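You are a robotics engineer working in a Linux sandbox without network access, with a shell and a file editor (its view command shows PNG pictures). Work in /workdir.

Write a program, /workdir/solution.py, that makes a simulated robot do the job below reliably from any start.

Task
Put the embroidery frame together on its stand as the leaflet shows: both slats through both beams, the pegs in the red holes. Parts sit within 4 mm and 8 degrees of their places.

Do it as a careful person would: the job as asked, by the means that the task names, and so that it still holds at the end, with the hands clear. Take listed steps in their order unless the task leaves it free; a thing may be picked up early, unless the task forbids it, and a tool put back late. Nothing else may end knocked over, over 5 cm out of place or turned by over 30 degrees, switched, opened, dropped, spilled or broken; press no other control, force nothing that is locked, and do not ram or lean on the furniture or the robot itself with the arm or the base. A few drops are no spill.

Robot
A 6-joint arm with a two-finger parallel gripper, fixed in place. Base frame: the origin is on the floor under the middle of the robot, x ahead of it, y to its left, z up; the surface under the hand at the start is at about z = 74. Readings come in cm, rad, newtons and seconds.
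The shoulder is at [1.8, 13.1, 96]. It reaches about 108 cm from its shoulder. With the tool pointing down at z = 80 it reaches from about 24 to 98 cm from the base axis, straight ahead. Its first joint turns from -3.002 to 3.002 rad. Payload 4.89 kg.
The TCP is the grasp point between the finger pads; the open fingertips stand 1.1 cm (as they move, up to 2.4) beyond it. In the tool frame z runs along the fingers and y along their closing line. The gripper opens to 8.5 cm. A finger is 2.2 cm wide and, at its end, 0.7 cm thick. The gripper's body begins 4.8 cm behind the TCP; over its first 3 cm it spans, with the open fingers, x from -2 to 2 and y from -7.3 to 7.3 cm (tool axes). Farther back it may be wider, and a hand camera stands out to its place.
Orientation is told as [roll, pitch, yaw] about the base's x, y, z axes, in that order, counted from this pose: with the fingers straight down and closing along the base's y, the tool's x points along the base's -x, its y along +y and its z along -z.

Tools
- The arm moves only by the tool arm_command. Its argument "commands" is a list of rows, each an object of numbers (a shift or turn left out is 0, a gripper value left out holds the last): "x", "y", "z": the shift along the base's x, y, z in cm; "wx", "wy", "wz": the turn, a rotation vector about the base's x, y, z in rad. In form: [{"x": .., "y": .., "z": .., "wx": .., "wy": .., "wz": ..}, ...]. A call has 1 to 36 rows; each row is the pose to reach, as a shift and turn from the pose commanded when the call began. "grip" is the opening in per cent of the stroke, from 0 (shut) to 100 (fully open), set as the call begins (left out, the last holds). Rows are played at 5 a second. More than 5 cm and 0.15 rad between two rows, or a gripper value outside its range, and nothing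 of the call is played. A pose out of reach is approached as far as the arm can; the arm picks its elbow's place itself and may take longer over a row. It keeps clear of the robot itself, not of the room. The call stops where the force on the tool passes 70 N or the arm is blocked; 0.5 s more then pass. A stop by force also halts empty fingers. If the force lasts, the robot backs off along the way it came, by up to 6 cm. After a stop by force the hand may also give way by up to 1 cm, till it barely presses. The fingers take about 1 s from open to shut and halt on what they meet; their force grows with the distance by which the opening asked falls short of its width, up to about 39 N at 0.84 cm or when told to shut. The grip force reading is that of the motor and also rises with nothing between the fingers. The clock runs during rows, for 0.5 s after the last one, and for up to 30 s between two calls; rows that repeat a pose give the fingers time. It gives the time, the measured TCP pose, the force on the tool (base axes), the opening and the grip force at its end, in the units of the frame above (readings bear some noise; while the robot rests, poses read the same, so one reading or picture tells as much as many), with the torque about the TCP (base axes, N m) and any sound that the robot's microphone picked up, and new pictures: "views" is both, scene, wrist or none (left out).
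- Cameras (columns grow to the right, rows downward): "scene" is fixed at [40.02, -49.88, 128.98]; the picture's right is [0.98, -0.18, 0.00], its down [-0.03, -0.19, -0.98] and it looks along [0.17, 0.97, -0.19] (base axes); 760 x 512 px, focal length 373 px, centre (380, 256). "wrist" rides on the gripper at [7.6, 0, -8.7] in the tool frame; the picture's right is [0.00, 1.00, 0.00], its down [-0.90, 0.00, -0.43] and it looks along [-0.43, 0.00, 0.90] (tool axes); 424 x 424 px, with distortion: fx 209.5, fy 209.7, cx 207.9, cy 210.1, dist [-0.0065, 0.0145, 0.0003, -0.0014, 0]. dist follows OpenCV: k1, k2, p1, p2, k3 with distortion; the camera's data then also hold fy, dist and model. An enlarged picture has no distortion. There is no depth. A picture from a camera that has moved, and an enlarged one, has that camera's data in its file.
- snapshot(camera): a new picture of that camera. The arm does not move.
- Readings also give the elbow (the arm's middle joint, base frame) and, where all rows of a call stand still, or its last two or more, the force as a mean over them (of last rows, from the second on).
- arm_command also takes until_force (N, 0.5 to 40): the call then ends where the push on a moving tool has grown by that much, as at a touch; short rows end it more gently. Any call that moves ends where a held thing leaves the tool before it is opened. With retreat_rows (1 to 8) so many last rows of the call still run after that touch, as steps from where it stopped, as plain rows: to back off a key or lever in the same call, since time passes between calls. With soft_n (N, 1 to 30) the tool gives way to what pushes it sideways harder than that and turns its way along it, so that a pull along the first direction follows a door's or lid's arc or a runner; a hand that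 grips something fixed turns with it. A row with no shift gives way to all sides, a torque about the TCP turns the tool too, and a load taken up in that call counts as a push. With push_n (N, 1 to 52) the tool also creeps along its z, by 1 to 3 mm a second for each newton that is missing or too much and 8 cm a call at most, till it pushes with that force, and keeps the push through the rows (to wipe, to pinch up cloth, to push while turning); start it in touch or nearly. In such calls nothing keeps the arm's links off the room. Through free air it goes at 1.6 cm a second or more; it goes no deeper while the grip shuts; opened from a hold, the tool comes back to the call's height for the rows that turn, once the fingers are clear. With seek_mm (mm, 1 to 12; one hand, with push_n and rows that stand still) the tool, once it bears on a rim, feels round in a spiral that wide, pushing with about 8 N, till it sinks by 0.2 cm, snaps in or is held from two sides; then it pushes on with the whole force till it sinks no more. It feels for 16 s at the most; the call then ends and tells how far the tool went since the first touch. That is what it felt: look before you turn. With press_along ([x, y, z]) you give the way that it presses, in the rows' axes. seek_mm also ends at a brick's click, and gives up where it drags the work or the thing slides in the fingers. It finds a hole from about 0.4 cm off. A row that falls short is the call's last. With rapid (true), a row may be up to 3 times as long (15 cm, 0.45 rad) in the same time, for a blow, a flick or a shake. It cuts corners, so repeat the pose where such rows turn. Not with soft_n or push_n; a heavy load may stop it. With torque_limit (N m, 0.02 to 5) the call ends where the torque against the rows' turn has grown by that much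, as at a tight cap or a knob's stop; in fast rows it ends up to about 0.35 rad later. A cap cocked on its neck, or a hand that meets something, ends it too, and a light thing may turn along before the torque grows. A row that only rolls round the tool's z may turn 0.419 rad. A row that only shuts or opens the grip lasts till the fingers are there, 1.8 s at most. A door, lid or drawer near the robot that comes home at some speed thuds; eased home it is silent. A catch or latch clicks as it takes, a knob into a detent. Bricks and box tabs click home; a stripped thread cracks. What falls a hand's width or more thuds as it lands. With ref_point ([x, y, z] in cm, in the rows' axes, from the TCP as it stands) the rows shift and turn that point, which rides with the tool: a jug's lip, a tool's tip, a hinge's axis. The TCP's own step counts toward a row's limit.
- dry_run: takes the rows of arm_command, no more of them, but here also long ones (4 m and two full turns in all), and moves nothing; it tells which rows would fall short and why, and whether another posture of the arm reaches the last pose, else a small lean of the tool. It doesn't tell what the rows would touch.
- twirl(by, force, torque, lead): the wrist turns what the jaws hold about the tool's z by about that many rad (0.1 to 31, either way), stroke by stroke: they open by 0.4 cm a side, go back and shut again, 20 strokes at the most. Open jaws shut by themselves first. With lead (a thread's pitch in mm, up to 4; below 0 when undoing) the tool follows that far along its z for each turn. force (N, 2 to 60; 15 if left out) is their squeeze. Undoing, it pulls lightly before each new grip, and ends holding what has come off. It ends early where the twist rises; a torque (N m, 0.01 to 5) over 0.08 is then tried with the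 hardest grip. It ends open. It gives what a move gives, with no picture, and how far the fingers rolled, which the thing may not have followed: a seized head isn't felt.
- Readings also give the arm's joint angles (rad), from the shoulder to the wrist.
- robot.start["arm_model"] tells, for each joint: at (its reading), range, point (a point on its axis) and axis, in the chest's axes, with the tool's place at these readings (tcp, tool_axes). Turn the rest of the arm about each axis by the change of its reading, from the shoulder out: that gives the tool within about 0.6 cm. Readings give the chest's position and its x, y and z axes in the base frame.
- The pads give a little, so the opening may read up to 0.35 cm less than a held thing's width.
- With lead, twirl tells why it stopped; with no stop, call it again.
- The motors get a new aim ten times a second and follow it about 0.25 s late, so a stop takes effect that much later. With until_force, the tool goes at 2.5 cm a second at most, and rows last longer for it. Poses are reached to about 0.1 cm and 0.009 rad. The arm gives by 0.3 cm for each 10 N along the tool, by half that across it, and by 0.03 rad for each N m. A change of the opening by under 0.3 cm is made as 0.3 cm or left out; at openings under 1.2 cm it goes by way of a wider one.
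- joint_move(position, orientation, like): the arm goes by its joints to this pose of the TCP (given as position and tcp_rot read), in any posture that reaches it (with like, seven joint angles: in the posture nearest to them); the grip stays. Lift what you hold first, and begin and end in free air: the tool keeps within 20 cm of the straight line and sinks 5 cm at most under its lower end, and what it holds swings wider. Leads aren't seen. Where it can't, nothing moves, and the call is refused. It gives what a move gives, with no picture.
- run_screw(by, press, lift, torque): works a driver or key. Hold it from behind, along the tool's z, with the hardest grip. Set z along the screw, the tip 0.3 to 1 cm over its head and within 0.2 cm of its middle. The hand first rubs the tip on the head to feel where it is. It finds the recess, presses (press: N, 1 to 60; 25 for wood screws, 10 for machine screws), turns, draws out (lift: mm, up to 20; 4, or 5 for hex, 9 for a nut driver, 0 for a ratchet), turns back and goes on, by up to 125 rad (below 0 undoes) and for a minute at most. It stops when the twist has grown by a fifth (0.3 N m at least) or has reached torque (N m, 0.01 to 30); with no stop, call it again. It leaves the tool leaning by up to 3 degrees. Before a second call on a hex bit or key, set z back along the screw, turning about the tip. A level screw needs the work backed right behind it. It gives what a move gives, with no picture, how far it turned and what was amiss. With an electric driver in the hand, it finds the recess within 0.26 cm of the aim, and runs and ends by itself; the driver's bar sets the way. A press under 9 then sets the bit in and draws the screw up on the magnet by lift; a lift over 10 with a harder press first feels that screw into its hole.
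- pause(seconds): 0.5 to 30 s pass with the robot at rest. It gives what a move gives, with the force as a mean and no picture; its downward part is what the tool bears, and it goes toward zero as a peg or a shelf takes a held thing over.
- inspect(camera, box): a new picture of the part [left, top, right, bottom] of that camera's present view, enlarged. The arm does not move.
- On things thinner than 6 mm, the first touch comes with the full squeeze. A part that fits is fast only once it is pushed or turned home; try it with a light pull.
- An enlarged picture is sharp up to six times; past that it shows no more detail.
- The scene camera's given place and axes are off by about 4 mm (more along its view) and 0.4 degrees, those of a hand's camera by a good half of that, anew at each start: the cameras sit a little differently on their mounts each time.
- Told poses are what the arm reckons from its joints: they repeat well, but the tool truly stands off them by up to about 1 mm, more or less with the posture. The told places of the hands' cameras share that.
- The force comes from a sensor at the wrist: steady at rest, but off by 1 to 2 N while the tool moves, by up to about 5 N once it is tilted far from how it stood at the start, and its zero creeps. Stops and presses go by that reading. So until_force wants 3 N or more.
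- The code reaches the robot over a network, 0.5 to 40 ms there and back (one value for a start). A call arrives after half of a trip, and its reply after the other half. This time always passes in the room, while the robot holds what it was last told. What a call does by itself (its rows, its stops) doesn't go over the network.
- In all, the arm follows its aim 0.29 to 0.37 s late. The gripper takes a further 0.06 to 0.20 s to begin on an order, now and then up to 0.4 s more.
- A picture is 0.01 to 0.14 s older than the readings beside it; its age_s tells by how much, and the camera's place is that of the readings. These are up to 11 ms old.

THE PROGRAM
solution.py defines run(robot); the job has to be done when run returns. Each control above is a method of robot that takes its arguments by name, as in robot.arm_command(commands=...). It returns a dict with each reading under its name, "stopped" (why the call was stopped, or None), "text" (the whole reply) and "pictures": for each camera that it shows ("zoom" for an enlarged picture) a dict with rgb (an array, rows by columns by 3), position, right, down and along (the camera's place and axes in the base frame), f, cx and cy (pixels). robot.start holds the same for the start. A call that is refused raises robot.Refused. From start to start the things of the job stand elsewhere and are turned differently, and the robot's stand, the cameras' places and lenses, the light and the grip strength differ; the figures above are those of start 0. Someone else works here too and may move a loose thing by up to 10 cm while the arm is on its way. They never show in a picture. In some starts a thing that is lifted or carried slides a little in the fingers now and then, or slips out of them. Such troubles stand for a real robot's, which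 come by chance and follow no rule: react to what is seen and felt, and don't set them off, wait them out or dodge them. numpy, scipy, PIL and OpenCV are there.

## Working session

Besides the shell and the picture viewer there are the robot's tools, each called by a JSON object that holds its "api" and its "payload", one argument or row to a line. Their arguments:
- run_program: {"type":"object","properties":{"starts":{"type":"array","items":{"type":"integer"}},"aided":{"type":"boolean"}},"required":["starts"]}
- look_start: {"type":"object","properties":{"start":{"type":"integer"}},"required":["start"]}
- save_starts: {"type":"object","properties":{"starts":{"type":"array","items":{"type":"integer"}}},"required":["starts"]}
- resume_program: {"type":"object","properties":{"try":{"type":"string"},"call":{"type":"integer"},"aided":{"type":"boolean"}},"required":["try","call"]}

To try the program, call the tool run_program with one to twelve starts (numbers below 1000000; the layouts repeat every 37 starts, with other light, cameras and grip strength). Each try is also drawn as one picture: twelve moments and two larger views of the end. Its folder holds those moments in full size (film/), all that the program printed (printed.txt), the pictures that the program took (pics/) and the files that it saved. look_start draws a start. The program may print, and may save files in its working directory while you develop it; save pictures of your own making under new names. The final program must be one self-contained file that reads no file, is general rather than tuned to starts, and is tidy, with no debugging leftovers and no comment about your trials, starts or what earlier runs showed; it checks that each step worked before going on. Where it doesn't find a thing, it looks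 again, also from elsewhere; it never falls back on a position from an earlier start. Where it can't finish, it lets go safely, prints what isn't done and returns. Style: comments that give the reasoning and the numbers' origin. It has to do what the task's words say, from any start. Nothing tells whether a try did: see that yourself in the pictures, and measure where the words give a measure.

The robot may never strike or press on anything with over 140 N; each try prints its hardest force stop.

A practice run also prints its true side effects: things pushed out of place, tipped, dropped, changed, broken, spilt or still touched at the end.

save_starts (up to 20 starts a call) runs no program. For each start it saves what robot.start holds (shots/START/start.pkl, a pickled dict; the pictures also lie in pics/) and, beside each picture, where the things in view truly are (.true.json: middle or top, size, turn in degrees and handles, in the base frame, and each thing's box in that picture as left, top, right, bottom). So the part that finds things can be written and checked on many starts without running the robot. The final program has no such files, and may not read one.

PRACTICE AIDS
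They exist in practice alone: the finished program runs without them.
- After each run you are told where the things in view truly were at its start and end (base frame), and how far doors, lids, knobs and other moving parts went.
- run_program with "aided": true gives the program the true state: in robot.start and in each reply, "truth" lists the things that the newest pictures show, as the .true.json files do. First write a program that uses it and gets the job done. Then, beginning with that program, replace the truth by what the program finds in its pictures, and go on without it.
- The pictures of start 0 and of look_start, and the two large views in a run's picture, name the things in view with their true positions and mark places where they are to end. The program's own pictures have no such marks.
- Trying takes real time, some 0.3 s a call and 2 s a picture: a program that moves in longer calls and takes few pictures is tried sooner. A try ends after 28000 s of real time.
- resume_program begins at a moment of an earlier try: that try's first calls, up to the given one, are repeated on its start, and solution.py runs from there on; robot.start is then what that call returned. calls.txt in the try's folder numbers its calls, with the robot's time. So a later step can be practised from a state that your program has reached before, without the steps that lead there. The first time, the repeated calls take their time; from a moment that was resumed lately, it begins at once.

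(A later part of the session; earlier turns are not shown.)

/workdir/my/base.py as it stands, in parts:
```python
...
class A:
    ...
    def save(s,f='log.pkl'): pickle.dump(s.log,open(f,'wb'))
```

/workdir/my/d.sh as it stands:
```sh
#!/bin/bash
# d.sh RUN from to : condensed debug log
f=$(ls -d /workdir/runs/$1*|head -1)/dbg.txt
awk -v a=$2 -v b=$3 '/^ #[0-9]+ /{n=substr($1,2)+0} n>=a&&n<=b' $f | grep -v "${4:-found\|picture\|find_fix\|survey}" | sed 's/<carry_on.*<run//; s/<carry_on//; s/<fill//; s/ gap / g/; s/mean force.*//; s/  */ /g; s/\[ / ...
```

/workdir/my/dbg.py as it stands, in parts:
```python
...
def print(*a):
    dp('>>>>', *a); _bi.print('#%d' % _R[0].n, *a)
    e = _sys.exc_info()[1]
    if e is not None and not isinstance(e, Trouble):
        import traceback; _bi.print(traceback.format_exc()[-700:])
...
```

```bash
cd /workdir && cat > my/chk.py <<'E'
import numpy as np
D={
200:((48.6,48.1,-53),[(53.6,41.3),(43.3,54.8)],[(42.1,43.2),(54.9,52.8)],[(58.6,47.9),(51.2,57.8),(45.9,38.2),(38.4,48.1)]),
201:((63.2,48.0,-45),[(69.3,42.0),(57.2,54.0)],[(57.7,42.3),(68.9,53.7)],[(64.4,58.0),(53.2,46.6),(62.1,37.9),(73.3,49.4)]),
202:((53.7,37.5,-44),[(59.9,31.6),(47.7,43.4)],[(48.2,31.8),(59.4,43.2)],[(55.0,47.6),(52.6,27.5),(63.8,38.9),(43.7,36.1)]),
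203:((56.2,47.5,-43),[(50.1,53.4),(62.5,41.8)],[(61.8,53.5),(50.9,41.8)],[(55.4,37.5),(66.3,49.2),(57.3,57.7),(46.4,46.0)]),
204:((60.6,50.3,-46),[(66.6,44.2),(54.8,56.4)],[(54.9,44.8),(66.4,55.9)],[(62.2,60.3),(50.6,49.2),(70.8,51.4),(59.2,40.3)]),
205:((53.2,54.1,134),[(59.1,47.9),(47.3,60.2)],[(47.4,48.4),(59.1,59.6)],[(54.7,64.0),(43.2,52.9),(51.8,44.0),(63.4,55.1)]),
206:((48.7,49.3,-39),[(55.2,44.0),(42.0,54.6)],[(53.7,55.5),(43.5,43.1)],[(38.7,47.0),(58.5,51.6),(48.8,59.3),(48.3,39.2)]),
207:((50.6,48.1,-44),[(44.4,53.9),(56.8,42.3)],[(45.0,42.3),(56.2,53.8)],[(49.5,38.1),(40.6,46.6),(60.6,49.6),(51.7,58.1)]),
208:((53.6,47.3,-46),[(47.6,53.3),(59.5,41.2)],[(47.8,41.6),(59.4,52.8)],[(63.7,48.3),(55.1,57.2),(43.6,46.1),(52.1,37.2)]),
209:((55.8,52.7,-45),[(49.7,58.7),(61.8,46.6)],[(50.1,46.9),(61.5,58.2)],[(65.9,53.8),(45.7,51.3),(54.5,42.5),(57.1,62.5)]),
210:((53.2,46.7,-47),[(47.4,52.9),(59.1,40.5)],[(47.5,41.2),(59.0,52.3)],[(54.8,56.8),(51.8,36.7),(43.3,45.7),(63.2,47.9)]),
211:((61.9,39.6,-40),[(68.5,34.1),(55.6,45.1)],[(56.8,33.6),(67.3,45.8)],[(62.6,49.8),(52.1,37.6),(61.6,29.5),(72.0,41.7)]),
}
for s,(st,b,sl,p) in D.items():
    a=np.radians(st[2]); R=np.array([[np.cos(a),-np.sin(a)],[np.sin(a),np.cos(a)]])
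    loc=lambda q:(np.array(q)-st[:2])@R
    e=[np.linalg.norm(np.abs(loc(q))-w,axis=1).max() for q,w in ((b,(8.5,0)),(sl,(0,8.0)),(p,(6.2,8.0)))]
    print(s,'worst mm beam/slat/peg',np.round(10*np.array(e),1), 'distinct holes',len({tuple(np.sign(x)) for x in loc(p)}))
E
python my/chk.py; python - <<'E'
from PIL import Image
S=Image.new('RGB',(1600,1200))
for k,s in enumerate(range(200,212)):
    im=Image.open(f'/workdir/runs/037_start{s}/film.png').convert('RGB')
    S.paste(im.crop((760,600,1160,1000)),(400*(k%4),400*(k//4)))
S.save('/workdir/my/s.png')
E
ls runs/037_start200 runs/037_start200/film; cmp solution.py runs/037_start200/solution.py && echo same
```

```text
200 worst mm beam/slat/peg [2.  1.5 1.6] distinct holes 4
201 worst mm beam/slat/peg [0.9 1.6 1.8] distinct holes 4
202 worst mm beam/slat/peg [1.1 1.5 2.1] distinct holes 4
203 worst mm beam/slat/peg [1.6 2.2 2.3] distinct holes 4
204 worst mm beam/slat/peg [1.1 0.8 1.5] distinct holes 4
205 worst mm beam/slat/peg [0.9 1.6 1.7] distinct holes 4
206 worst mm beam/slat/peg [1.2 1.7 1.8] distinct holes 4
207 worst mm beam/slat/peg [1.4 0.7 0.6] distinct holes 4
208 worst mm beam/slat/peg [1.5 1.5 1.3] distinct holes 4
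209 worst mm beam/slat/peg [0.9 1.6 2.4] distinct holes 4
210 worst mm beam/slat/peg [1.  1.6 2.9] distinct holes 4
211 worst mm beam/slat/peg [2.1 2.7 3.2] distinct holes 4
runs/037_start200:
calls.txt
film
film.png
pics
printed.txt
solution.py

runs/037_start200/film:
00_0s.png
01_34s.png
02_72s.png
03_92s.png
04_124s.png
05_160s.png
06_207s.png
07_267s.png
08_333s.png
09_397s.png
10_491s.png
11_591s.png
same
```

View /workdir/my/s.png

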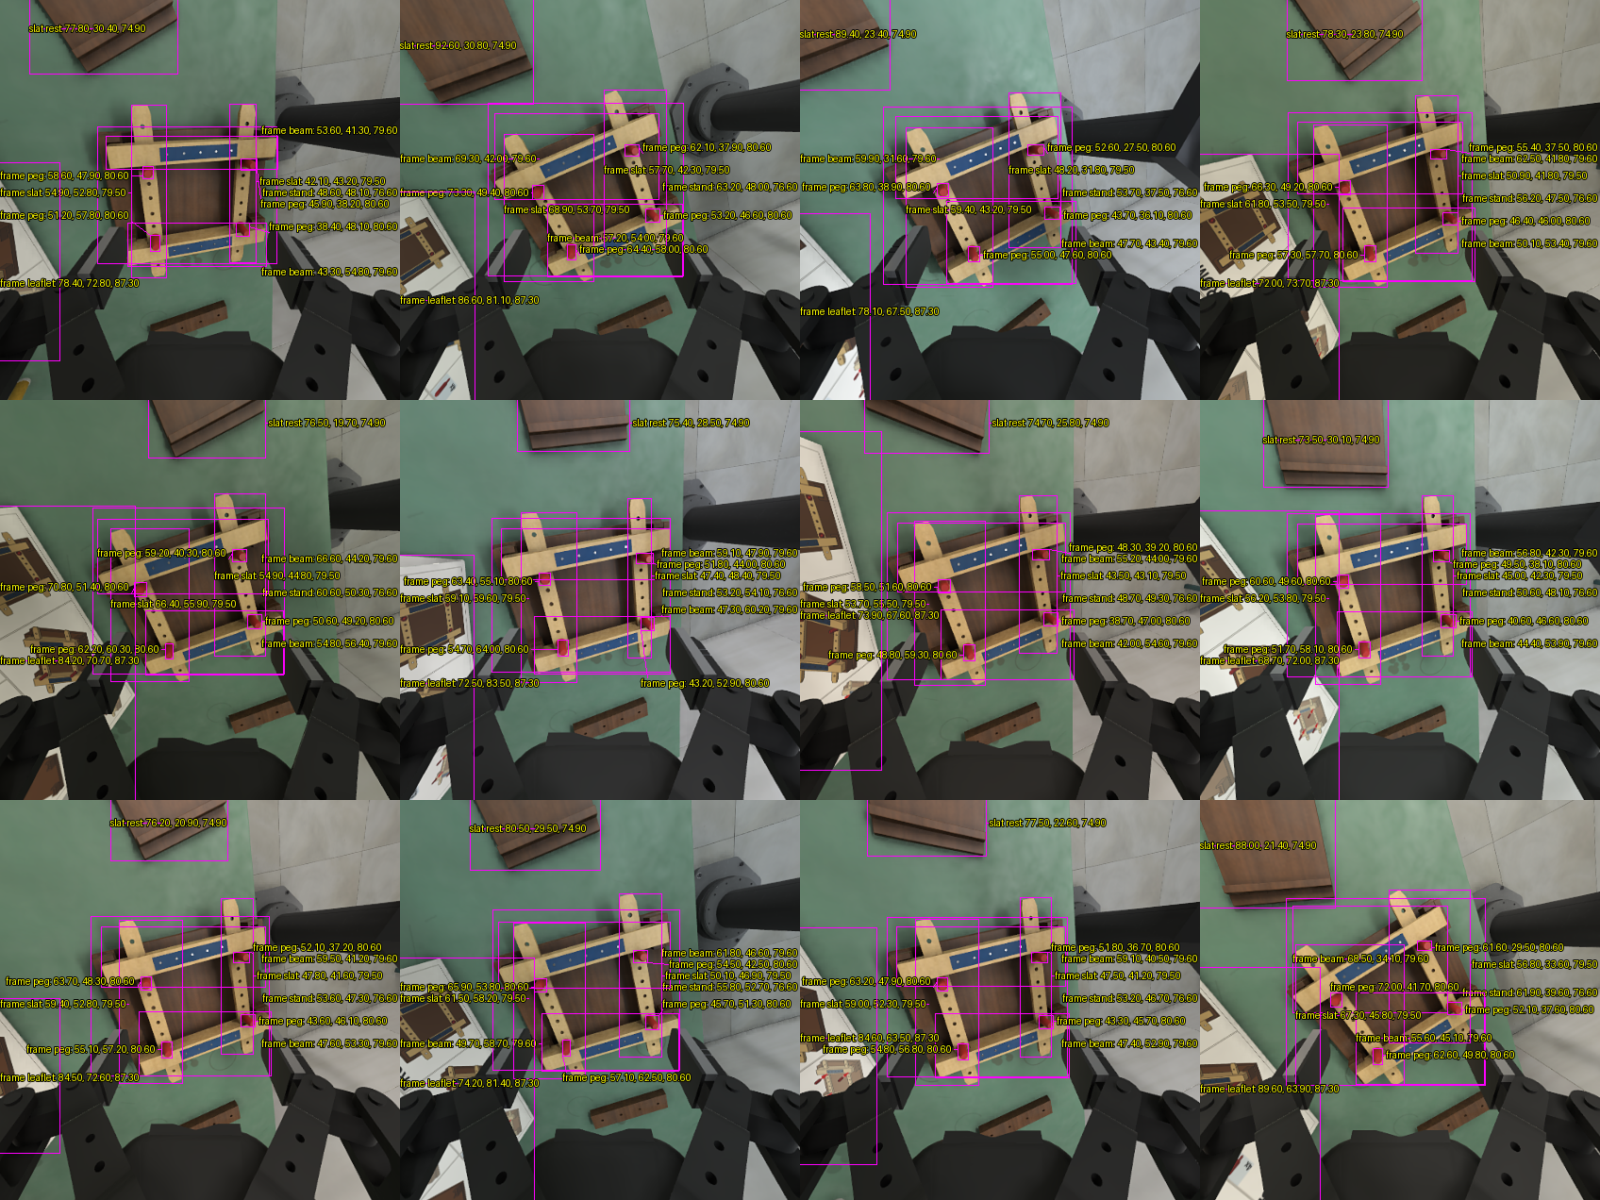

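```bash
cd /workdir && my/d.sh 036_start112 26 34 "found\|picture" 170; my/d.sh 036_start123 24 31 "found\|picture" 170; for s in 200 204; do echo == $s; sed -n 22,40p runs/037_start$s/calls.txt | cut -c1-170; done; ls runs/037_start200/pics | head -30 | tr '\n' ' '
```

```text
 #26 t66 travel<look<check_frame r16 [56.14, 42.35, 101.37] g8.51 F[0.0, 0.3, -0.4] 
 fit check_frame stand q0.88 [47.11 42.81 74. ] y46.02 t[0 0] moved [0.03 0.02 0 ] [0. 0 0.04]
 fit sits_in beam q0.00 [53.19 36.94 79.55] y46.02 t[0 0] moved [0. 0 0.] [0. 0 0.]
 fit sits_in beam q0.00 [41.13 48.58 79.56] y44.21 t[0.18 0.03] moved [0. -0.13 0.01] [0.03 -0.18 -1.81]
 #28 t71 travel<look<scan r18 [45.61, 69.07, 94.66] g8.51 F[0.7, -0.3, -0.4] 
 fit look_closely beam q0.96 [45.95 69.96 75.55] y20.63 t[0 0] moved [0 0 0] [0 0 0.]
== take beam at [45.95 69.96 75.55] y20.63 t[0 0] cost 0.0 along 0.0 fingers [0. 0 -1.] g4.6 goal [53.19 36.94 79.55] y46.02 t[0 0]
 #30 t77 travel<take<work_on r24 [45.97, 69.97, 85.55] g8.51 F[0.2, -0.2, 0.0] 
 fit measure beam q1.00 [45.87 69.96 75.55] y20.60 t[0. 0] moved [-0.08 0.03 0 ] [0. 0 -0.03]
 #32 t81 take<work_on<advance r17 [45.91, 69.92, 79.28] g4.65 F[0.5, 0.0, 0.9] row 15: TOUCH
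 #33 t82 take<work_on<advance r5 [45.9, 69.93, 79.28] g4.59 F[0.7, 0.0, 0.8] row 3: TOUCH
>>>> Looking again, for the fingers met something above the beam.
 #34 t83 let_go r2 [45.9, 69.94, 79.29] g4.59 F[0.9, -0.3, 0.9] 
 fit check_frame stand q0.88 [64.29 50.32 74. ] y46.05 t[0 0] moved [0.04 0.02 0 ] [0. 0 0]
 fit sits_in beam q0.00 [70.37 44.45 79.55] y45.98 t[0.01 0 ] moved [0. 0 0] [0. -0.01 -0.07]
 fit sits_in beam q0.01 [58.42 56.33 79.65] y43.90 t[0.49 0.03] moved [0.25 -0.06 0.09] [0.02 -0.49 -2.14]
 #25 t59 travel<look<scan r17 [52.03, 64.8, 94.11] g8.53 F[-0.6, 0.2, 0.0] 
 fit look_closely beam q0.92 [54.62 68.59 75.55] y41.70 t[0. 0] moved [0. 0 0] [0. 0 0]
== take beam at [54.62 68.59 75.55] y-138.30 t[0 0] cost 0.0 along 0.0 fingers [0. 0 -1.] g4.6 goal [70.37 44.45 79.55] y46.05 t[0 0]
 #27 t61 travel<take<work_on r4 [54.57, 68.62, 85.58] g8.53 F[-0.8, 0.0, -0.5] 
 fit measure beam q1.00 [54.58 68.63 75.55] y-138.39 t[0 0] moved [0. -0.05 0 ] [0 0 -0.1]
 #29 t65 take<work_on<advance r17 [54.61, 68.6, 79.33] g4.64 F[-1.3, -0.3, 1.0] row 15: TOUCH
 #30 t66 take<work_on<advance r5 [54.59, 68.6, 79.33] g4.64 F[-1.0, -0.4, 0.3] row 3: TOUCH
>>>> Looking again, for the fingers met something above the beam.
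 #31 t67 let_go r2 [54.59, 68.61, 79.34] g4.64 F[-1.4, -0.4, 0.6] 
== 200
22 42.2 s inspect
23 56.5 s arm_command
24 56.6 s inspect
25 60.5 s arm_command
26 60.5 s inspect
27 65.6 s arm_command
28 65.6 s inspect
29 68.3 s arm_command
30 68.3 s inspect
31 72.5 s arm_command
32 72.5 s inspect
33 74.2 s arm_command
34 79.4 s arm_command
35 81.6 s arm_command
36 83.6 s arm_command
37 83.6 s inspect
38 85.1 s arm_command
39 87.8 s arm_command
40 89.5 s arm_command
== 204
22 40.9 s inspect
23 55.8 s arm_command
24 55.8 s inspect
25 59.5 s arm_command
26 59.5 s inspect
27 64.4 s arm_command
28 64.4 s inspect
29 67.0 s arm_command
30 67.0 s inspect
31 70.8 s arm_command
32 71.8 s arm_command
33 72.8 s arm_command
34 76.4 s arm_command
35 79.0 s arm_command
36 79.0 s inspect
37 81.1 s arm_command
38 81.1 s inspect
39 83.3 s arm_command
40 83.3 s inspect
000_scene.json 000_scene.png 000_wrist.json 000_wrist.png 002_zoom.json 002_zoom.png 004_zoom.json 004_zoom.png 007_zoom.json 007_zoom.png 009_zoom.json 009_zoom.png 012_zoom.json 012_zoom.png 014_zoom.json 014_zoom.png 017_zoom.json 017_zoom.png 019_zoom.json 019_zoom.png 022_zoom.json 022_zoom.png 024_zoom.json 024_zoom.png 027_zoom.json 027_zoom.png 030_zoom.json 030_zoom.png 032_zoom.json 032_zoom.png 
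```

```bash
cd /workdir && my/d.sh 036_start112 34 60 "picture\|sits_in\|travel" 260 | grep -i "found\|take\|look_closely" | head -12; python - <<'E'
from PIL import Image
import glob
rows=[]
for run,ns in (('037_start200',(30,32,37)),('037_start204',(28,30,36)),('036_start112',(29,31,37))):
    fs=sorted(glob.glob(f'/workdir/runs/{run}/pics/*_zoom.png'))
    num=[int(f.split('/')[-1][:3]) for f in fs]
    k=max(i for i,n in enumerate(num) if n<=ns[1])
    rows.append(fs[k-1:k+3]); print(run,num[k-1:k+3])
S=Image.new('RGB',(1440,1080))
for r,fs in enumerate(rows):
    for c,f in enumerate(fs): S.paste(Image.open(f).convert('RGB').resize((360,360)),(360*c,360*r))
S.save('/workdir/my/s.png')
E
```

```text
 found beam [12.65 60.84 75.55] y-38.15 t[0. 0] q0.75; slat [69.22 22.43 76.3 ] y110.89 t[0 0] q0.93; peg [24.73 47.57 74.7 ] y-33.93 t[0. 0] q0.70; peg [32.82 58.02 74.7 ] y-113.70 t[0. 0] q0.95; peg [25.74 76.14 74.7 ] y23.34 t[0 0] q0.92 | loose pbsspppp
 found beam [12.61 60.91 75.55] y141.99 t[0 0] q0.93; beam [46.79 75.06 75.55] y22.83 t[0 0] q0.72; peg [24.69 47.66 74.7 ] y-34.06 t[0. 0] q0.86; peg [32.83 58.06 74.7 ] y-112.71 t[0. 0] q0.77; peg [24.03 75.55 74.7 ] y-161.84 t[0. 0] q0.55; peg [41.29 79.62 
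 found beam [12.71 60.92 75.55] y141.92 t[0. 0] q0.96; beam [46.83 75. 75.55] y22.77 t[0 0] q0.90; peg [24.72 47.73 74.7 ] y-31.12 t[0 0] q0.79; peg [32.86 58.09 74.7 ] y-112.53 t[0. 0] q0.85; peg [25.68 76.19 74.7 ] y21.50 t[0 0] q0.69; peg [40.98 82.01 74.7 
 found beam [46.7 74.96 75.55] y22.72 t[0 0] q0.84; slat [69.13 22.46 76.3 ] y110.88 t[0. 0] q0.90; slat [76.62 25.31 76.3 ] y110.82 t[0. 0] q0.87; peg [24.67 47.65 74.7 ] y-32.88 t[0. 0] q0.80; peg [32.69 58.11 74.7 ] y-115.56 t[0. 0] q0.93 | loose ppppbbss
 found slat [69.06 22.42 76.3 ] y-69.09 t[0. 0] q0.90; slat [76.56 25.27 76.3 ] y-69.06 t[0. 0] q0.88 | loose ppppbbss
 found slat [69.06 22.48 76.3 ] y-69.27 t[0. 0] q0.91; slat [76.55 25.31 76.3 ] y-69.29 t[0. 0] q0.84 | loose ppppbbss
 found beam [12.6 60.98 75.55] y141.91 t[0. 0] q0.92; peg [24.66 47.82 74.7 ] y-31.75 t[0 0] q0.98; peg [32.95 56.66 74.7 ] y-94.28 t[0. 0] q0.73; peg [25.58 76.29 74.7 ] y22.59 t[0 0] q0.96 | loose ppbssbpp
 fit look_closely beam q0.92 [12.6 60.98 75.55] y141.91 t[0. 0] moved [0. 0 0] [0. 0 0]
== take beam at [12.6 60.98 75.55] y141.91 t[0. 0] cost 0.0 along 0.0 fingers [0. 0 -1.] g4.6 goal [53.15 36.95 79.55] y46.03 t[0 0]
 #56 t134 take<work_on<advance r17 [12.59, 60.96, 77.63] g4.65 F[0.2, 0.4, -0.2] 
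 #58 t136 close_on<take<work_on r2 [12.59, 60.96, 77.64] g3.00 F[-0.1, 0.4, -0.1] 
037_start200 [30, 32, 35, 37]
037_start204 [27, 30, 32, 35]
036_start112 [28, 31, 33, 36]
```

View /workdir/my/s.png

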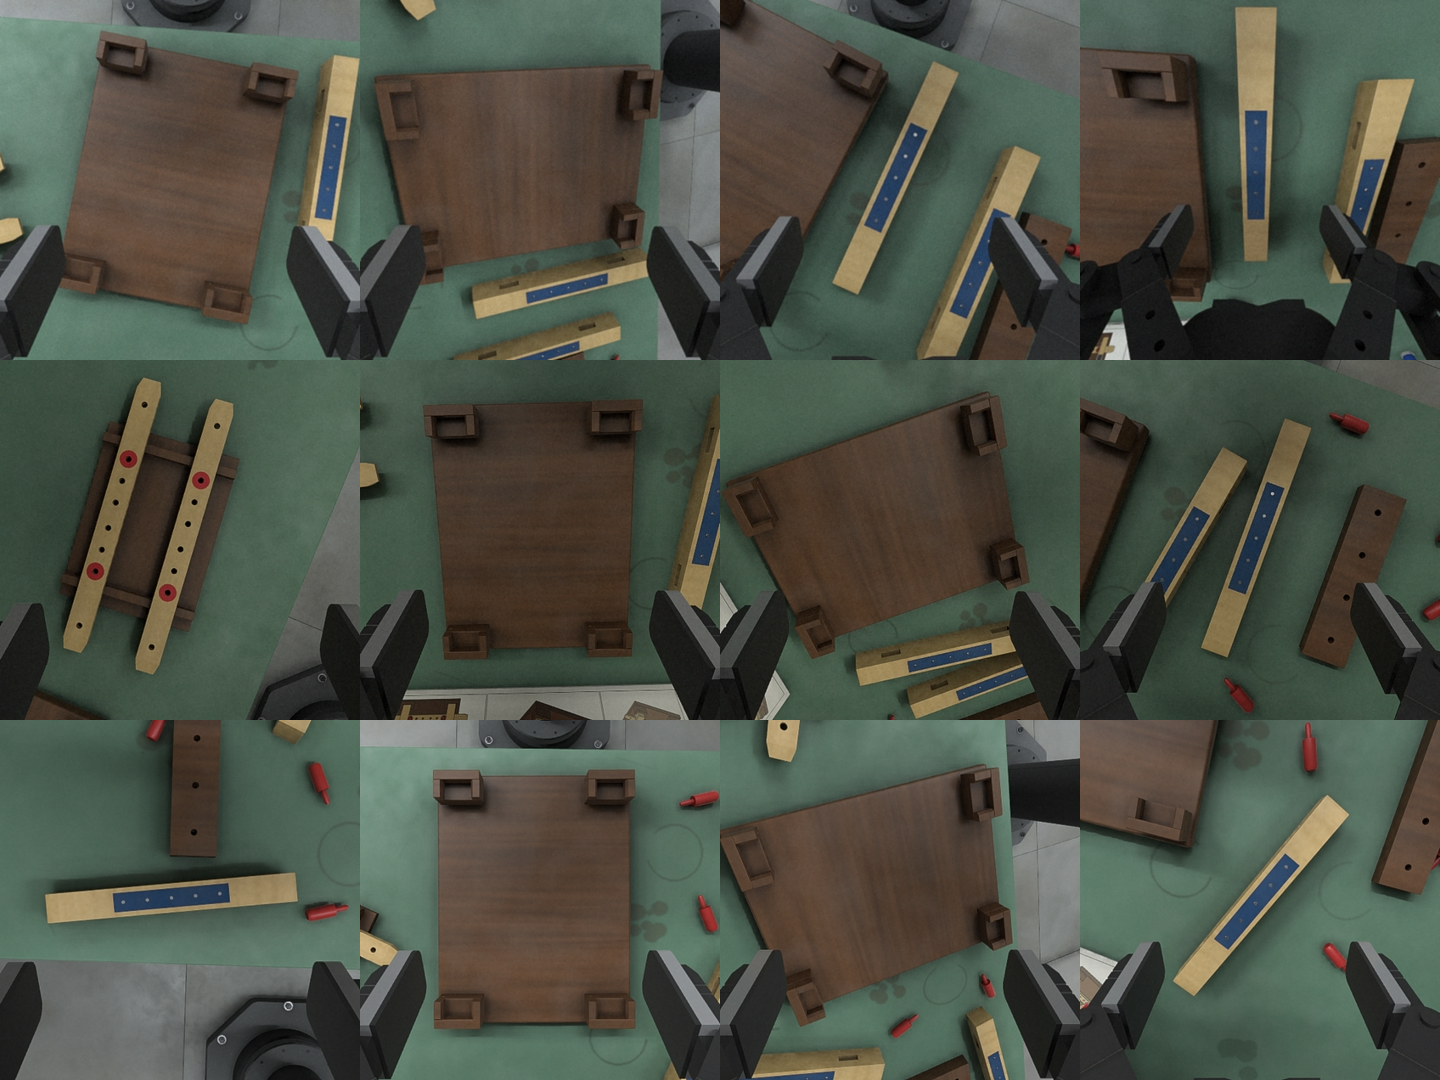

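```bash
cd /workdir && python - <<'E'
from PIL import Image
import glob
rows=[]
for run,n0 in (('037_start200',35),('037_start204',35)):
    fs=sorted(glob.glob(f'/workdir/runs/{run}/pics/*_zoom.png'))
    num=[int(f.split('/')[-1][:3]) for f in fs]
    k=num.index(n0)
    rows.append(fs[k:k+5]); print(run,num[k:k+5])
S=Image.new('RGB',(1600,640))
for r,fs in enumerate(rows):
    for c,f in enumerate(fs): S.paste(Image.open(f).convert('RGB').resize((320,320)),(320*c,320*r))
S.save('/workdir/my/s.png')
E
```

```text
037_start200 [35, 37, 40, 46, 58]
037_start204 [35, 37, 45, 47, 50]
```

View /workdir/my/s.png

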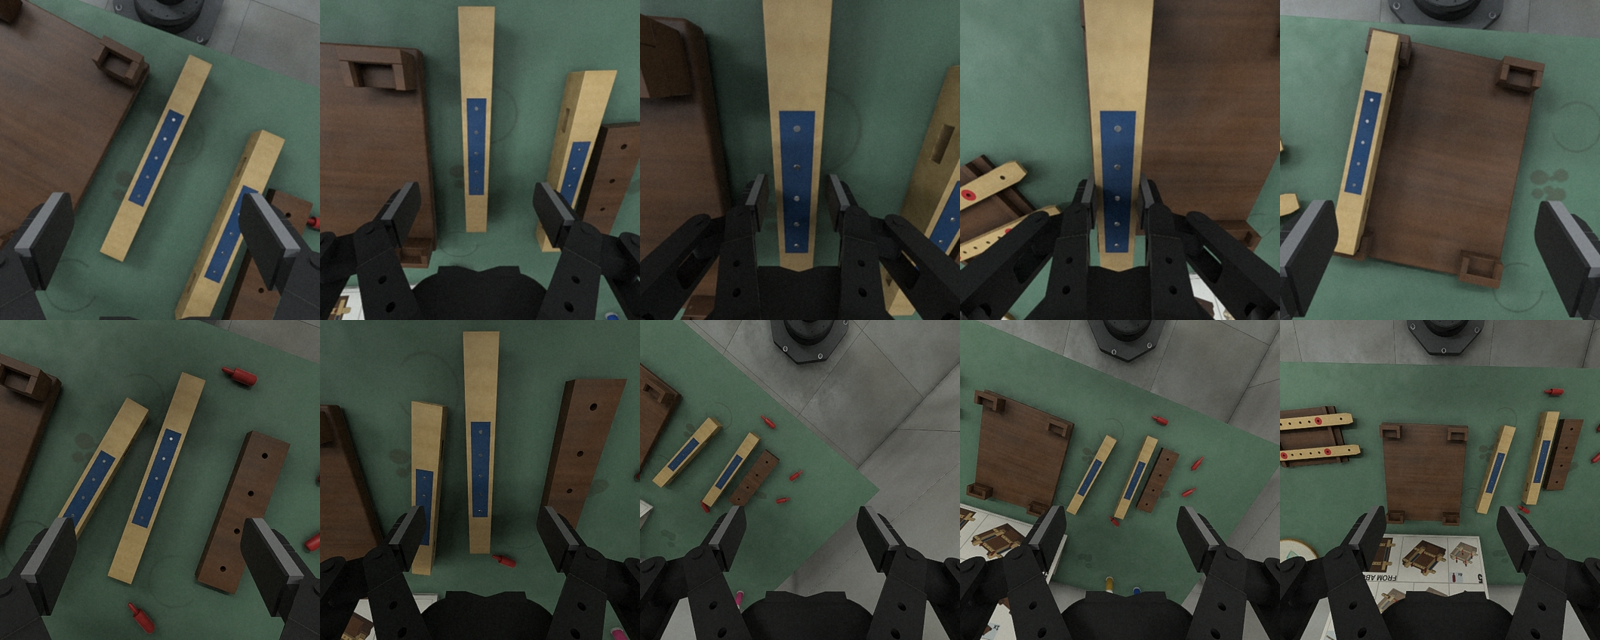

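{"api": "run_program", "payload": {
  "starts": [212,213,214,215,216,217,218,219,220,221,222,223]
}}

```text
start 212: the program ran to its end; ended at 689 s after 290 calls; force stops 0; side effects: none; picture: runs/038_start212/film.png
truly, at the start (base frame, cm): frame stand middle [64.7, 55.1, 76.6], turned -46.0 degrees; frame beam middle [46.5, 63.1, 75.6], turned -60.0 degrees; frame beam middle [38.0, 72.2, 75.6], turned -43.0 degrees; frame slat middle [89.3, 37.5, 76.3], turned -62.0 degrees; frame slat middle [96.3, 41.3, 76.3], turned -62.0 degrees; frame peg middle [49.6, 87.4, 74.7], turned -82.0 degrees; frame peg middle [26.7, 89.2, 74.7], turned 47.0 degrees; frame peg middle [19.3, 79.1, 74.7], turned 13.0 degrees; frame peg middle [28.8, 79.3, 74.7], turned -179.0 degrees; peg block middle [36.3, 80.2, 75.0], turned -48.0 degrees
truly, at the end (base frame, cm): frame stand middle [64.7, 55.1, 76.6], turned -46.0 degrees; frame beam middle [70.7, 48.9, 79.6], turned -46.0 degrees; frame beam middle [58.8, 61.0, 79.6], turned -46.0 degrees; frame slat middle [58.9, 49.4, 79.5], turned 134.0 degrees; frame slat middle [70.4, 60.5, 79.5], turned 134.0 degrees; frame peg middle [74.7, 56.1, 80.6], turned 58.0 degrees; frame peg middle [54.6, 53.8, 80.6], turned -136.0 degrees; frame peg middle [63.2, 45.0, 80.6], turned 111.0 degrees; frame peg middle [66.1, 65.0, 80.6], turned -117.0 degrees; slat rest middle [92.8, 39.4, 74.9], turned -62.0 degrees; frame leaflet middle [92.8, 76.5, 87.3], turned -41.0 degrees
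Looking again, for the fingers met something above the beam.
The frame is put together.

start 213: the program ran to its end; ended at 541 s after 221 calls; force stops 0; side effects: none; picture: runs/038_start213/film.png
truly, at the start (base frame, cm): frame stand middle [63.3, -29.5, 76.6], turned 100.0 degrees; frame beam middle [59.8, -9.9, 75.6], turned -85.0 degrees; frame beam middle [62.1, -3.5, 75.6], turned -87.0 degrees; frame slat middle [49.9, -61.0, 76.3], turned -97.0 degrees; frame slat middle [57.9, -61.9, 76.3], turned -97.0 degrees; frame peg middle [49.4, 1.4, 74.7], turned 71.0 degrees; frame peg middle [78.2, 8.4, 74.7], turned 55.0 degrees; frame peg middle [53.5, 11.8, 74.7], turned 0.0 degrees; frame peg middle [89.8, -5.8, 74.7], turned 103.0 degrees; peg block middle [61.6, 7.0, 75.0], turned -90.0 degrees
truly, at the end (base frame, cm): frame stand middle [63.3, -29.5, 76.6], turned 100.0 degrees; frame beam middle [64.8, -37.9, 79.6], turned -81.0 degrees; frame beam middle [62.0, -21.2, 79.6], turned -80.0 degrees; frame slat middle [71.3, -28.2, 79.5], turned -81.0 degrees; frame slat middle [55.5, -30.9, 79.5], turned -81.0 degrees; frame peg middle [56.5, -37.0, 80.6], turned 3.0 degrees; frame peg middle [72.2, -34.3, 80.6], turned 13.0 degrees; frame peg middle [54.5, -24.8, 80.6], turned -3.0 degrees; frame peg middle [70.3, -22.1, 80.6], turned -132.0 degrees; frame leaflet middle [98.2, -36.5, 87.3], turned -99.0 degrees; slat rest middle [53.9, -61.4, 74.9], turned -97.0 degrees
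The frame is put together.

start 214: the program ran to its end; ended at 649 s after 268 calls; force stops 0; side effects: none; picture: runs/038_start214/film.png
truly, at the start (base frame, cm): frame stand middle [67.5, 53.4, 76.6], turned -47.0 degrees; frame beam middle [59.0, 79.9, 75.6], turned 135.0 degrees; frame beam middle [30.7, 68.8, 75.6], turned 54.0 degrees; frame slat middle [80.5, 21.7, 76.3], turned -46.0 degrees; frame slat middle [86.2, 27.2, 76.3], turned -46.0 degrees; frame peg middle [50.9, 80.4, 74.7], turned -131.0 degrees; frame peg middle [35.8, 85.1, 74.7], turned 25.0 degrees; frame peg middle [49.9, 90.7, 74.7], turned 71.0 degrees; frame peg middle [52.9, 64.2, 74.7], turned -156.0 degrees; peg block middle [42.6, 78.6, 75.0], turned -43.0 degrees
truly, at the end (base frame, cm): frame stand middle [67.5, 53.4, 76.6], turned -47.0 degrees; frame beam middle [61.7, 59.5, 79.6], turned 133.0 degrees; frame beam middle [73.4, 47.2, 79.6], turned -47.0 degrees; frame slat middle [73.3, 58.8, 79.5], turned -46.0 degrees; frame slat middle [61.7, 47.9, 79.5], turned 134.0 degrees; frame peg middle [77.6, 54.3, 80.6], turned 161.0 degrees; frame peg middle [57.4, 52.4, 80.6], turned -152.0 degrees; frame peg middle [69.0, 63.3, 80.6], turned -93.0 degrees; frame peg middle [66.0, 43.5, 80.6], turned 23.0 degrees; slat rest middle [83.3, 24.5, 74.9], turned -46.0 degrees
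Looking again, for the peg is not where it was.
The frame is put together.

start 215: the program ran to its end; ended at 609 s after 237 calls; force stops 0; side effects: none; picture: runs/038_start215/film.png
truly, at the start (base frame, cm): frame stand middle [50.1, 46.6, 76.6], turned -39.0 degrees; frame beam middle [35.7, 58.3, 75.6], turned -43.0 degrees; frame beam middle [33.4, 64.0, 75.6], turned -43.0 degrees; frame slat middle [77.6, 21.9, 76.3], turned -48.0 degrees; frame slat middle [83.6, 27.3, 76.3], turned -48.0 degrees; frame peg middle [8.1, 69.6, 74.7], turned -95.0 degrees; frame peg middle [48.4, 81.8, 74.7], turned -155.0 degrees; frame peg middle [17.5, 64.6, 74.7], turned -77.0 degrees; frame peg middle [20.1, 57.7, 74.7], turned 127.0 degrees; peg block middle [28.0, 73.3, 75.0], turned -45.0 degrees
truly, at the end (base frame, cm): frame stand middle [50.1, 46.6, 76.6], turned -39.0 degrees; frame beam middle [43.4, 51.9, 79.6], turned -39.0 degrees; frame beam middle [56.6, 41.3, 79.6], turned 141.0 degrees; frame slat middle [44.9, 40.3, 79.5], turned 141.0 degrees; frame slat middle [55.0, 52.8, 79.5], turned -39.0 degrees; frame peg middle [50.2, 56.7, 80.6], turned -103.0 degrees; frame peg middle [59.8, 49.0, 80.6], turned 15.0 degrees; frame peg middle [49.8, 36.4, 80.6], turned 52.0 degrees; frame peg middle [40.1, 44.2, 80.6], turned -109.0 degrees; frame leaflet middle [75.7, 69.0, 87.3], turned -55.0 degrees; slat rest middle [80.6, 24.6, 74.9], turned -48.0 degrees
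The frame is put together.

start 216: the program ran to its end; ended at 500 s after 207 calls; force stops 0; side effects: none; picture: runs/038_start216/film.png
truly, at the start (base frame, cm): frame stand middle [58.3, 36.6, 76.6], turned -47.0 degrees; frame beam middle [50.7, 55.3, 75.6], turned 127.0 degrees; frame beam middle [40.7, 60.4, 75.6], turned -39.0 degrees; frame slat middle [77.9, 13.3, 76.3], turned -51.0 degrees; frame slat middle [84.1, 18.3, 76.3], turned -51.0 degrees; frame peg middle [31.9, 72.4, 74.7], turned -111.0 degrees; frame peg middle [71.2, 54.3, 74.7], turned -142.0 degrees; frame peg middle [34.7, 82.3, 74.7], turned -112.0 degrees; frame peg middle [22.0, 59.7, 74.7], turned 95.0 degrees; peg block middle [35.0, 66.2, 75.0], turned -45.0 degrees
truly, at the end (base frame, cm): frame stand middle [58.3, 36.6, 76.6], turned -47.0 degrees; frame beam middle [64.1, 30.4, 79.6], turned -47.0 degrees; frame beam middle [52.5, 42.8, 79.6], turned -47.0 degrees; frame slat middle [52.4, 31.1, 79.5], turned 133.0 degrees; frame slat middle [64.1, 42.1, 79.5], turned -46.0 degrees; frame peg middle [56.6, 26.6, 80.6], turned 44.0 degrees; frame peg middle [59.9, 46.5, 80.6], turned -137.0 degrees; frame peg middle [68.4, 37.6, 80.6], turned 15.0 degrees; frame peg middle [48.1, 35.6, 80.6], turned -151.0 degrees; slat rest middle [81.0, 15.8, 74.9], turned -51.0 degrees; frame leaflet middle [82.2, 66.1, 87.3], turned -55.0 degrees
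The frame is put together.

start 217: the program ran to its end; ended at 2890 s after 1562 calls; force stops 0; side effects: none; picture: runs/038_start217/film.png
truly, at the start (base frame, cm): frame stand middle [54.6, 54.2, 76.6], turned -47.0 degrees; frame beam middle [40.4, 65.3, 75.6], turned -49.0 degrees; frame beam middle [36.6, 72.5, 75.6], turned -45.0 degrees; frame slat middle [74.3, 27.5, 76.3], turned -67.0 degrees; frame slat middle [81.7, 30.6, 76.3], turned -67.0 degrees; frame peg middle [26.0, 70.6, 74.7], turned -27.0 degrees; frame peg middle [19.8, 85.3, 74.7], turned -62.0 degrees; frame peg middle [47.0, 88.7, 74.7], turned 96.0 degrees; frame peg middle [22.3, 62.5, 74.7], turned -153.0 degrees; slat rest middle [78.0, 29.1, 74.9], turned -67.0 degrees
truly, at the end (base frame, cm): frame stand middle [54.5, 54.1, 76.6], turned -47.0 degrees; frame beam middle [60.3, 48.0, 79.6], turned -47.0 degrees; frame beam middle [48.7, 60.4, 79.6], turned -47.0 degrees; frame slat middle [48.7, 48.7, 79.5], turned 133.0 degrees; frame slat middle [60.3, 59.6, 79.5], turned 133.0 degrees; frame peg middle [26.9, 64.0, 76.3], turned 74.0 degrees; frame peg middle [64.5, 55.1, 80.6], turned 69.0 degrees; frame peg middle [53.0, 44.1, 80.6], turned 59.0 degrees; peg block middle [28.0, 80.3, 75.0], turned -45.0 degrees
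Looking again, for the peg slipped out of the fingers.
Looking again, for no peg is to be had.
Looking again, for no peg is to be had.
Looking again, for no peg could be brought to hand.
Looking again, for no peg is to be had.
Looking again, for no peg is to be had.
Looking again, for no peg could be brought to hand.
Looking again, for no peg is to be had.
Looking again, for no peg is to be had.
Looking again, for no peg could be brought to hand.
Looking again, for no peg is to be had.
Looking again, for no peg is to be had.
Looking again, for no peg could be brought to hand.
Looking again, for no peg is to be had.
Looking again, for no peg is to be had.
Looking again, for no peg could be brought to hand.
Looking again, for no peg is to be had.
Looking again, for no peg is to be had.
Looking again, for no peg could be brought to hand.
Looking again, for no peg is to be had.
Looking again, for no peg is to be had.
Looking again, for no peg could be brought to hand.
Looking again, for no peg is to be had.
Looking again, for no peg is to be had.
Looking again, for no peg could be brought to hand.
Not done; still to be fitted: peg.

start 218: the program ran to its end; ended at 679 s after 282 calls; force stops 0; side effects: none; picture: runs/038_start218/film.png
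truly, at the start (base frame, cm): frame stand middle [63.3, 47.6, 76.6], turned -40.0 degrees; frame beam middle [55.1, 64.8, 75.6], turned 128.0 degrees; frame beam middle [39.2, 64.5, 75.6], turned -56.0 degrees; frame slat middle [85.6, 23.3, 76.3], turned -50.0 degrees; frame slat middle [91.7, 28.4, 76.3], turned -50.0 degrees; frame peg middle [20.7, 75.7, 74.7], turned -90.0 degrees; frame peg middle [18.5, 66.2, 74.7], turned -26.0 degrees; frame peg middle [31.7, 81.0, 74.7], turned 109.0 degrees; frame peg middle [38.6, 59.4, 74.7], turned -129.0 degrees
truly, at the end (base frame, cm): frame stand middle [63.3, 47.6, 76.6], turned -40.0 degrees; frame beam middle [69.8, 42.2, 79.6], turned -40.0 degrees; frame beam middle [56.9, 53.1, 79.6], turned -40.0 degrees; frame slat middle [68.5, 53.7, 79.5], turned -40.0 degrees; frame slat middle [58.1, 41.5, 79.5], turned -40.0 degrees; frame peg middle [53.4, 45.5, 80.6], turned 147.0 degrees; frame peg middle [73.3, 49.8, 80.6], turned 41.0 degrees; frame peg middle [63.8, 57.7, 80.6], turned 152.0 degrees; frame peg middle [62.9, 37.6, 80.6], turned 131.0 degrees; slat rest middle [88.7, 25.9, 74.9], turned -50.0 degrees; frame leaflet middle [84.3, 76.1, 87.3], turned -51.0 degrees
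Looking again, for the peg is not where it was.
The frame is put together.

start 219: the program ran to its end; ended at 1004 s after 483 calls; force stops 0; side effects: none; picture: runs/038_start219/film.png
truly, at the start (base frame, cm): frame stand middle [57.0, 56.7, 76.6], turned -45.0 degrees; frame beam middle [43.2, 66.3, 75.6], turned 136.0 degrees; frame beam middle [42.0, 77.8, 75.6], turned -56.0 degrees; frame slat middle [76.5, 30.0, 76.3], turned -64.0 degrees; frame slat middle [83.7, 33.6, 76.3], turned -64.0 degrees; frame peg middle [20.9, 75.4, 74.7], turned -133.0 degrees; frame peg middle [28.2, 64.5, 74.7], turned -124.0 degrees
truly, at the end (base frame, cm): frame stand middle [57.1, 56.7, 76.6], turned -44.0 degrees; frame beam middle [63.1, 50.7, 79.6], turned -44.0 degrees; frame beam middle [51.0, 62.6, 79.6], turned 135.0 degrees; frame slat middle [51.3, 51.0, 79.5], turned 136.0 degrees; frame slat middle [62.6, 62.3, 79.5], turned 135.0 degrees; frame peg middle [46.9, 55.3, 80.6], turned -148.0 degrees; frame peg middle [67.0, 57.9, 80.6], turned 59.0 degrees; frame peg middle [58.2, 66.7, 80.6], turned -61.0 degrees; frame peg middle [55.7, 46.7, 80.6], turned 29.0 degrees; slat rest middle [80.1, 31.8, 74.9], turned -64.0 degrees; frame leaflet middle [85.7, 82.4, 87.3], turned -41.0 degrees
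Looking again, for the beam slipped out of the fingers.
Looking again, for the peg does not go into its hole.
Looking again, for the peg slipped out of the fingers.
Looking again, for a slat does not sit in its place.
Looking again, for the peg slipped out of the fingers.
The frame is put together.

start 220: the program ran to its end; ended at 730 s after 294 calls; force stops 0; side effects: none; picture: runs/038_start220/film.png
truly, at the start (base frame, cm): frame stand middle [62.4, 48.3, 76.6], turned 137.0 degrees; frame beam middle [58.2, 68.6, 75.6], turned 131.0 degrees; frame beam middle [45.0, 69.6, 75.6], turned 127.0 degrees; frame slat middle [79.0, 19.0, 76.3], turned -56.0 degrees; frame slat middle [85.6, 23.5, 76.3], turned -56.0 degrees; frame peg middle [26.9, 68.1, 74.7], turned 20.0 degrees; frame peg middle [69.1, 81.9, 74.7], turned 158.0 degrees; frame peg middle [55.0, 89.6, 74.7], turned 108.0 degrees; frame peg middle [44.5, 56.7, 74.7], turned -168.0 degrees; peg block middle [38.6, 76.8, 75.0], turned -45.0 degrees
truly, at the end (base frame, cm): frame stand middle [62.4, 48.3, 76.6], turned 137.0 degrees; frame beam middle [68.7, 42.5, 79.6], turned -43.0 degrees; frame beam middle [56.3, 54.1, 79.6], turned -43.0 degrees; frame slat middle [57.0, 42.4, 79.5], turned 137.0 degrees; frame slat middle [68.0, 54.2, 79.5], turned -43.0 degrees; frame peg middle [61.5, 38.2, 80.6], turned 57.0 degrees; frame peg middle [52.5, 46.7, 80.6], turned -141.0 degrees; frame peg middle [63.5, 58.4, 80.6], turned -135.0 degrees; frame peg middle [72.5, 49.9, 80.6], turned 50.0 degrees; slat rest middle [82.3, 21.2, 74.9], turned -56.0 degrees; frame leaflet middle [95.4, 68.5, 87.3], turned -48.0 degrees
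Looking again, for the peg slipped out of the fingers.
The frame is put together.

start 221: the program ran to its end; ended at 628 s after 251 calls; force stops 0; side effects: none; picture: runs/038_start221/film.png
truly, at the start (base frame, cm): frame stand middle [44.4, 42.2, 76.6], turned -45.0 degrees; frame beam middle [35.7, 57.5, 75.6], turned 130.0 degrees; frame beam middle [40.6, 79.8, 75.6], turned -46.0 degrees; frame slat middle [68.2, 25.5, 76.3], turned -53.0 degrees; frame slat middle [74.6, 30.4, 76.3], turned -53.0 degrees; frame peg middle [25.7, 88.7, 74.7], turned -33.0 degrees; frame peg middle [6.5, 68.7, 74.7], turned 167.0 degrees; frame peg middle [24.6, 44.5, 74.7], turned -4.0 degrees; frame peg middle [20.6, 62.1, 74.7], turned -12.0 degrees; slat rest middle [71.4, 28.0, 74.9], turned -53.0 degrees
truly, at the end (base frame, cm): frame stand middle [44.4, 42.2, 76.6], turned -45.0 degrees; frame beam middle [50.5, 36.3, 79.6], turned -45.0 degrees; frame beam middle [38.3, 48.1, 79.6], turned -45.0 degrees; frame slat middle [38.6, 36.6, 79.5], turned 136.0 degrees; frame slat middle [49.9, 47.9, 79.5], turned -44.0 degrees; frame peg middle [34.2, 40.9, 80.6], turned -150.0 degrees; frame peg middle [43.1, 32.4, 80.6], turned 32.0 degrees; frame peg middle [45.5, 52.2, 80.6], turned -146.0 degrees; frame peg middle [54.4, 43.7, 80.6], turned 17.0 degrees; slat rest middle [71.4, 28.0, 74.9], turned -53.0 degrees; frame leaflet middle [70.4, 70.7, 87.3], turned -30.0 degrees
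The frame is put together.

start 222: the program ran to its end; ended at 898 s after 387 calls; force stops 0; side effects: none; picture: runs/038_start222/film.png
truly, at the start (base frame, cm): frame stand middle [61.1, 47.5, 76.6], turned -47.0 degrees; frame beam middle [47.1, 59.8, 75.6], turned -45.0 degrees; frame beam middle [22.3, 63.5, 75.6], turned -125.0 degrees; frame slat middle [78.5, 24.4, 76.3], turned -62.0 degrees; frame slat middle [85.6, 28.1, 76.3], turned -62.0 degrees; frame peg middle [41.6, 67.7, 74.7], turned -159.0 degrees; frame peg middle [34.2, 53.2, 74.7], turned -46.0 degrees; frame peg middle [58.9, 79.4, 74.7], turned 117.0 degrees; frame peg middle [51.1, 58.6, 74.7], turned 133.0 degrees; slat rest middle [82.1, 26.3, 74.9], turned -62.0 degrees
truly, at the end (base frame, cm): frame stand middle [61.0, 47.5, 76.6], turned -47.0 degrees; frame beam middle [55.3, 53.7, 79.6], turned -48.0 degrees; frame beam middle [66.9, 41.3, 79.6], turned 132.0 degrees; frame slat middle [55.2, 42.1, 79.5], turned 133.0 degrees; frame slat middle [67.0, 52.9, 79.5], turned -47.0 degrees; frame peg middle [59.3, 37.6, 80.6], turned 83.0 degrees; frame peg middle [51.0, 46.7, 80.6], turned -144.0 degrees; frame peg middle [62.8, 57.4, 80.6], turned 31.0 degrees; frame peg middle [71.2, 48.3, 80.6], turned 53.0 degrees; slat rest middle [82.1, 26.3, 74.9], turned -62.0 degrees; frame leaflet middle [90.6, 67.1, 87.3], turned -54.0 degrees
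Looking again, for the beam slipped out of the fingers.
Looking again, for the peg slipped out of the fingers.
Looking again, for the peg slipped out of the fingers.
Looking again, for the peg slipped out of the fingers.
The frame is put together.

start 223: the program ran to its end; ended at 619 s after 240 calls; force stops 0; side effects: none; picture: runs/038_start223/film.png
truly, at the start (base frame, cm): frame stand middle [47.1, 42.8, 76.6], turned -44.0 degrees; frame beam middle [46.0, 69.9, 75.6], turned -69.0 degrees; frame beam middle [12.6, 61.0, 75.6], turned 52.0 degrees; frame slat middle [69.1, 22.5, 76.3], turned -69.0 degrees; frame slat middle [76.6, 25.3, 76.3], turned -69.0 degrees; frame peg middle [41.1, 81.5, 74.7], turned 9.0 degrees; frame peg middle [25.0, 76.0, 74.7], turned -68.0 degrees; frame peg middle [24.1, 48.2, 74.7], turned -121.0 degrees; frame peg middle [33.1, 58.8, 74.7], turned 157.0 degrees; slat rest middle [72.8, 23.9, 74.9], turned -69.0 degrees
truly, at the end (base frame, cm): frame stand middle [47.1, 42.8, 76.6], turned -44.0 degrees; frame beam middle [41.0, 48.6, 79.6], turned 136.0 degrees; frame beam middle [53.3, 36.9, 79.6], turned -44.0 degrees; frame slat middle [41.5, 37.1, 79.5], turned 137.0 degrees; frame slat middle [52.6, 48.6, 79.5], turned -44.0 degrees; frame peg middle [36.9, 41.3, 80.6], turned -158.0 degrees; frame peg middle [48.2, 52.8, 80.6], turned -133.0 degrees; frame peg middle [57.1, 44.3, 80.6], turned 21.0 degrees; frame peg middle [45.9, 32.8, 80.6], turned 31.0 degrees; frame leaflet middle [82.7, 59.8, 87.3], turned -54.0 degrees; slat rest middle [72.8, 23.9, 74.9], turned -69.0 degrees
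The frame is put together.
```

```bash
cd /workdir && python - <<'E'
from PIL import Image
import glob
fs=sorted(glob.glob('/workdir/runs/038_start217/pics/*_zoom.png'),key=lambda f:int(f.split('/')[-1].split('_')[0]))
num=[int(f.split('/')[-1].split('_')[0]) for f in fs]; print(len(fs),num[60:150])
E
awk '$1>=150 && $1<=300' runs/038_start217/calls.txt | tr '\n' ';' | sed 's/ s arm_command/a/g; s/ s inspect/I/g' | cut -c1-2000
```

```text
734 [207, 210, 221, 224, 226, 233, 239, 241, 244, 246, 248, 258, 260, 262, 269, 271, 273, 275, 277, 280, 282, 284, 286, 288, 290, 292, 294, 296, 298, 300, 302, 304, 307, 309, 311, 313, 315, 317, 319, 321, 323, 325, 328, 330, 332, 334, 336, 338, 340, 342, 344, 346, 348, 350, 352, 355, 357, 359, 361, 363, 365, 368, 370, 372, 374, 376, 379, 381, 383, 385, 387, 389, 391, 393, 395, 398, 400, 402, 404, 406, 408, 410, 412, 414, 416, 418, 420, 423, 425, 427]
150 337.8I;151 342.5a;152 342.5I;153 344.0a;154 349.1a;155 355.2a;156 357.6a;157 357.6I;158 358.7a;159 363.8a;160 365.0a;161 367.2a;162 371.7a;163 371.7I;164 375.5a;165 375.5I;166 381.9a;167 382.0I;168 383.6a;169 383.6I;170 385.7a;171 385.8I;172 391.0a;173 391.1I;174 395.8a;175 395.8I;176 397.5a;177 402.6a;178 410.6a;179 412.6a;180 417.4a;181 420.0a;182 421.4a;183 426.5a;184 432.0a;185 432.0I;186 439.9a;187 439.9I;188 444.6a;189 444.7I;190 446.2a;191 451.2a;192 459.2a;193 462.0a;194 464.4a;195 464.5I;196 465.6a;197 470.8a;198 472.1a;199 474.1a;200 478.9a;201 479.0I;202 482.7a;203 482.8I;204 489.0a;205 489.1I;206 496.8a;207 496.8I;208 501.3a;209 501.3I;210 503.2a;211 508.3a;212 511.7a;213 516.6a;214 519.2a;215 520.6a;216 525.4a;217 529.7a;218 529.7I;219 535.0a;220 535.0I;221 539.8a;222 539.8I;223 541.5a;224 545.1a;225 546.6a;226 548.2a;227 554.3a;228 554.3I;229 556.4a;230 556.4I;231 558.4a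;232 558.5I;233 560.5a;234 560.6I;235 565.9a;236 565.9I;237 575.2a;238 575.3I;239 576.6a;240 576.7I;241 580.6a;242 580.6I;243 583.5a;244 583.6I;245 586.7a;246 586.7I;247 590.0a;248 590.1I;249 593.2a;250 593.2I;251 595.2a;252 595.2I;253 597.0a;254 597.0I;255 598.8a;256 598.8I;257 601.0a;258 601.0I;259 603.1a;260 603.1I;261 605.3a;262 605.4I;263 608.1a;264 608.2I;265 612.9a;266 612.9I;267 615.0a;268 615.0I;269 617.5a;270 617.6I;271 619.7a;272 619.7I;273 622.2a;274 622.2I;275 624.3a;276 624.4I;277 626.9a;278 626.9I;279 631.4a;280 631.4I;281 635.2a;282 635.2I;283 640.5a;284 640.5I;285 643.6a;286 643.6I;287 646.5a;288 646.6I;289 649.7a;290 649.7I;291 653.0a;292 653.1I;293 655.2a;294 655.2I;295 657.5a;296 657.6I;297 659.6a;298 659.6I;299 662.6a;300 662.6I;
```

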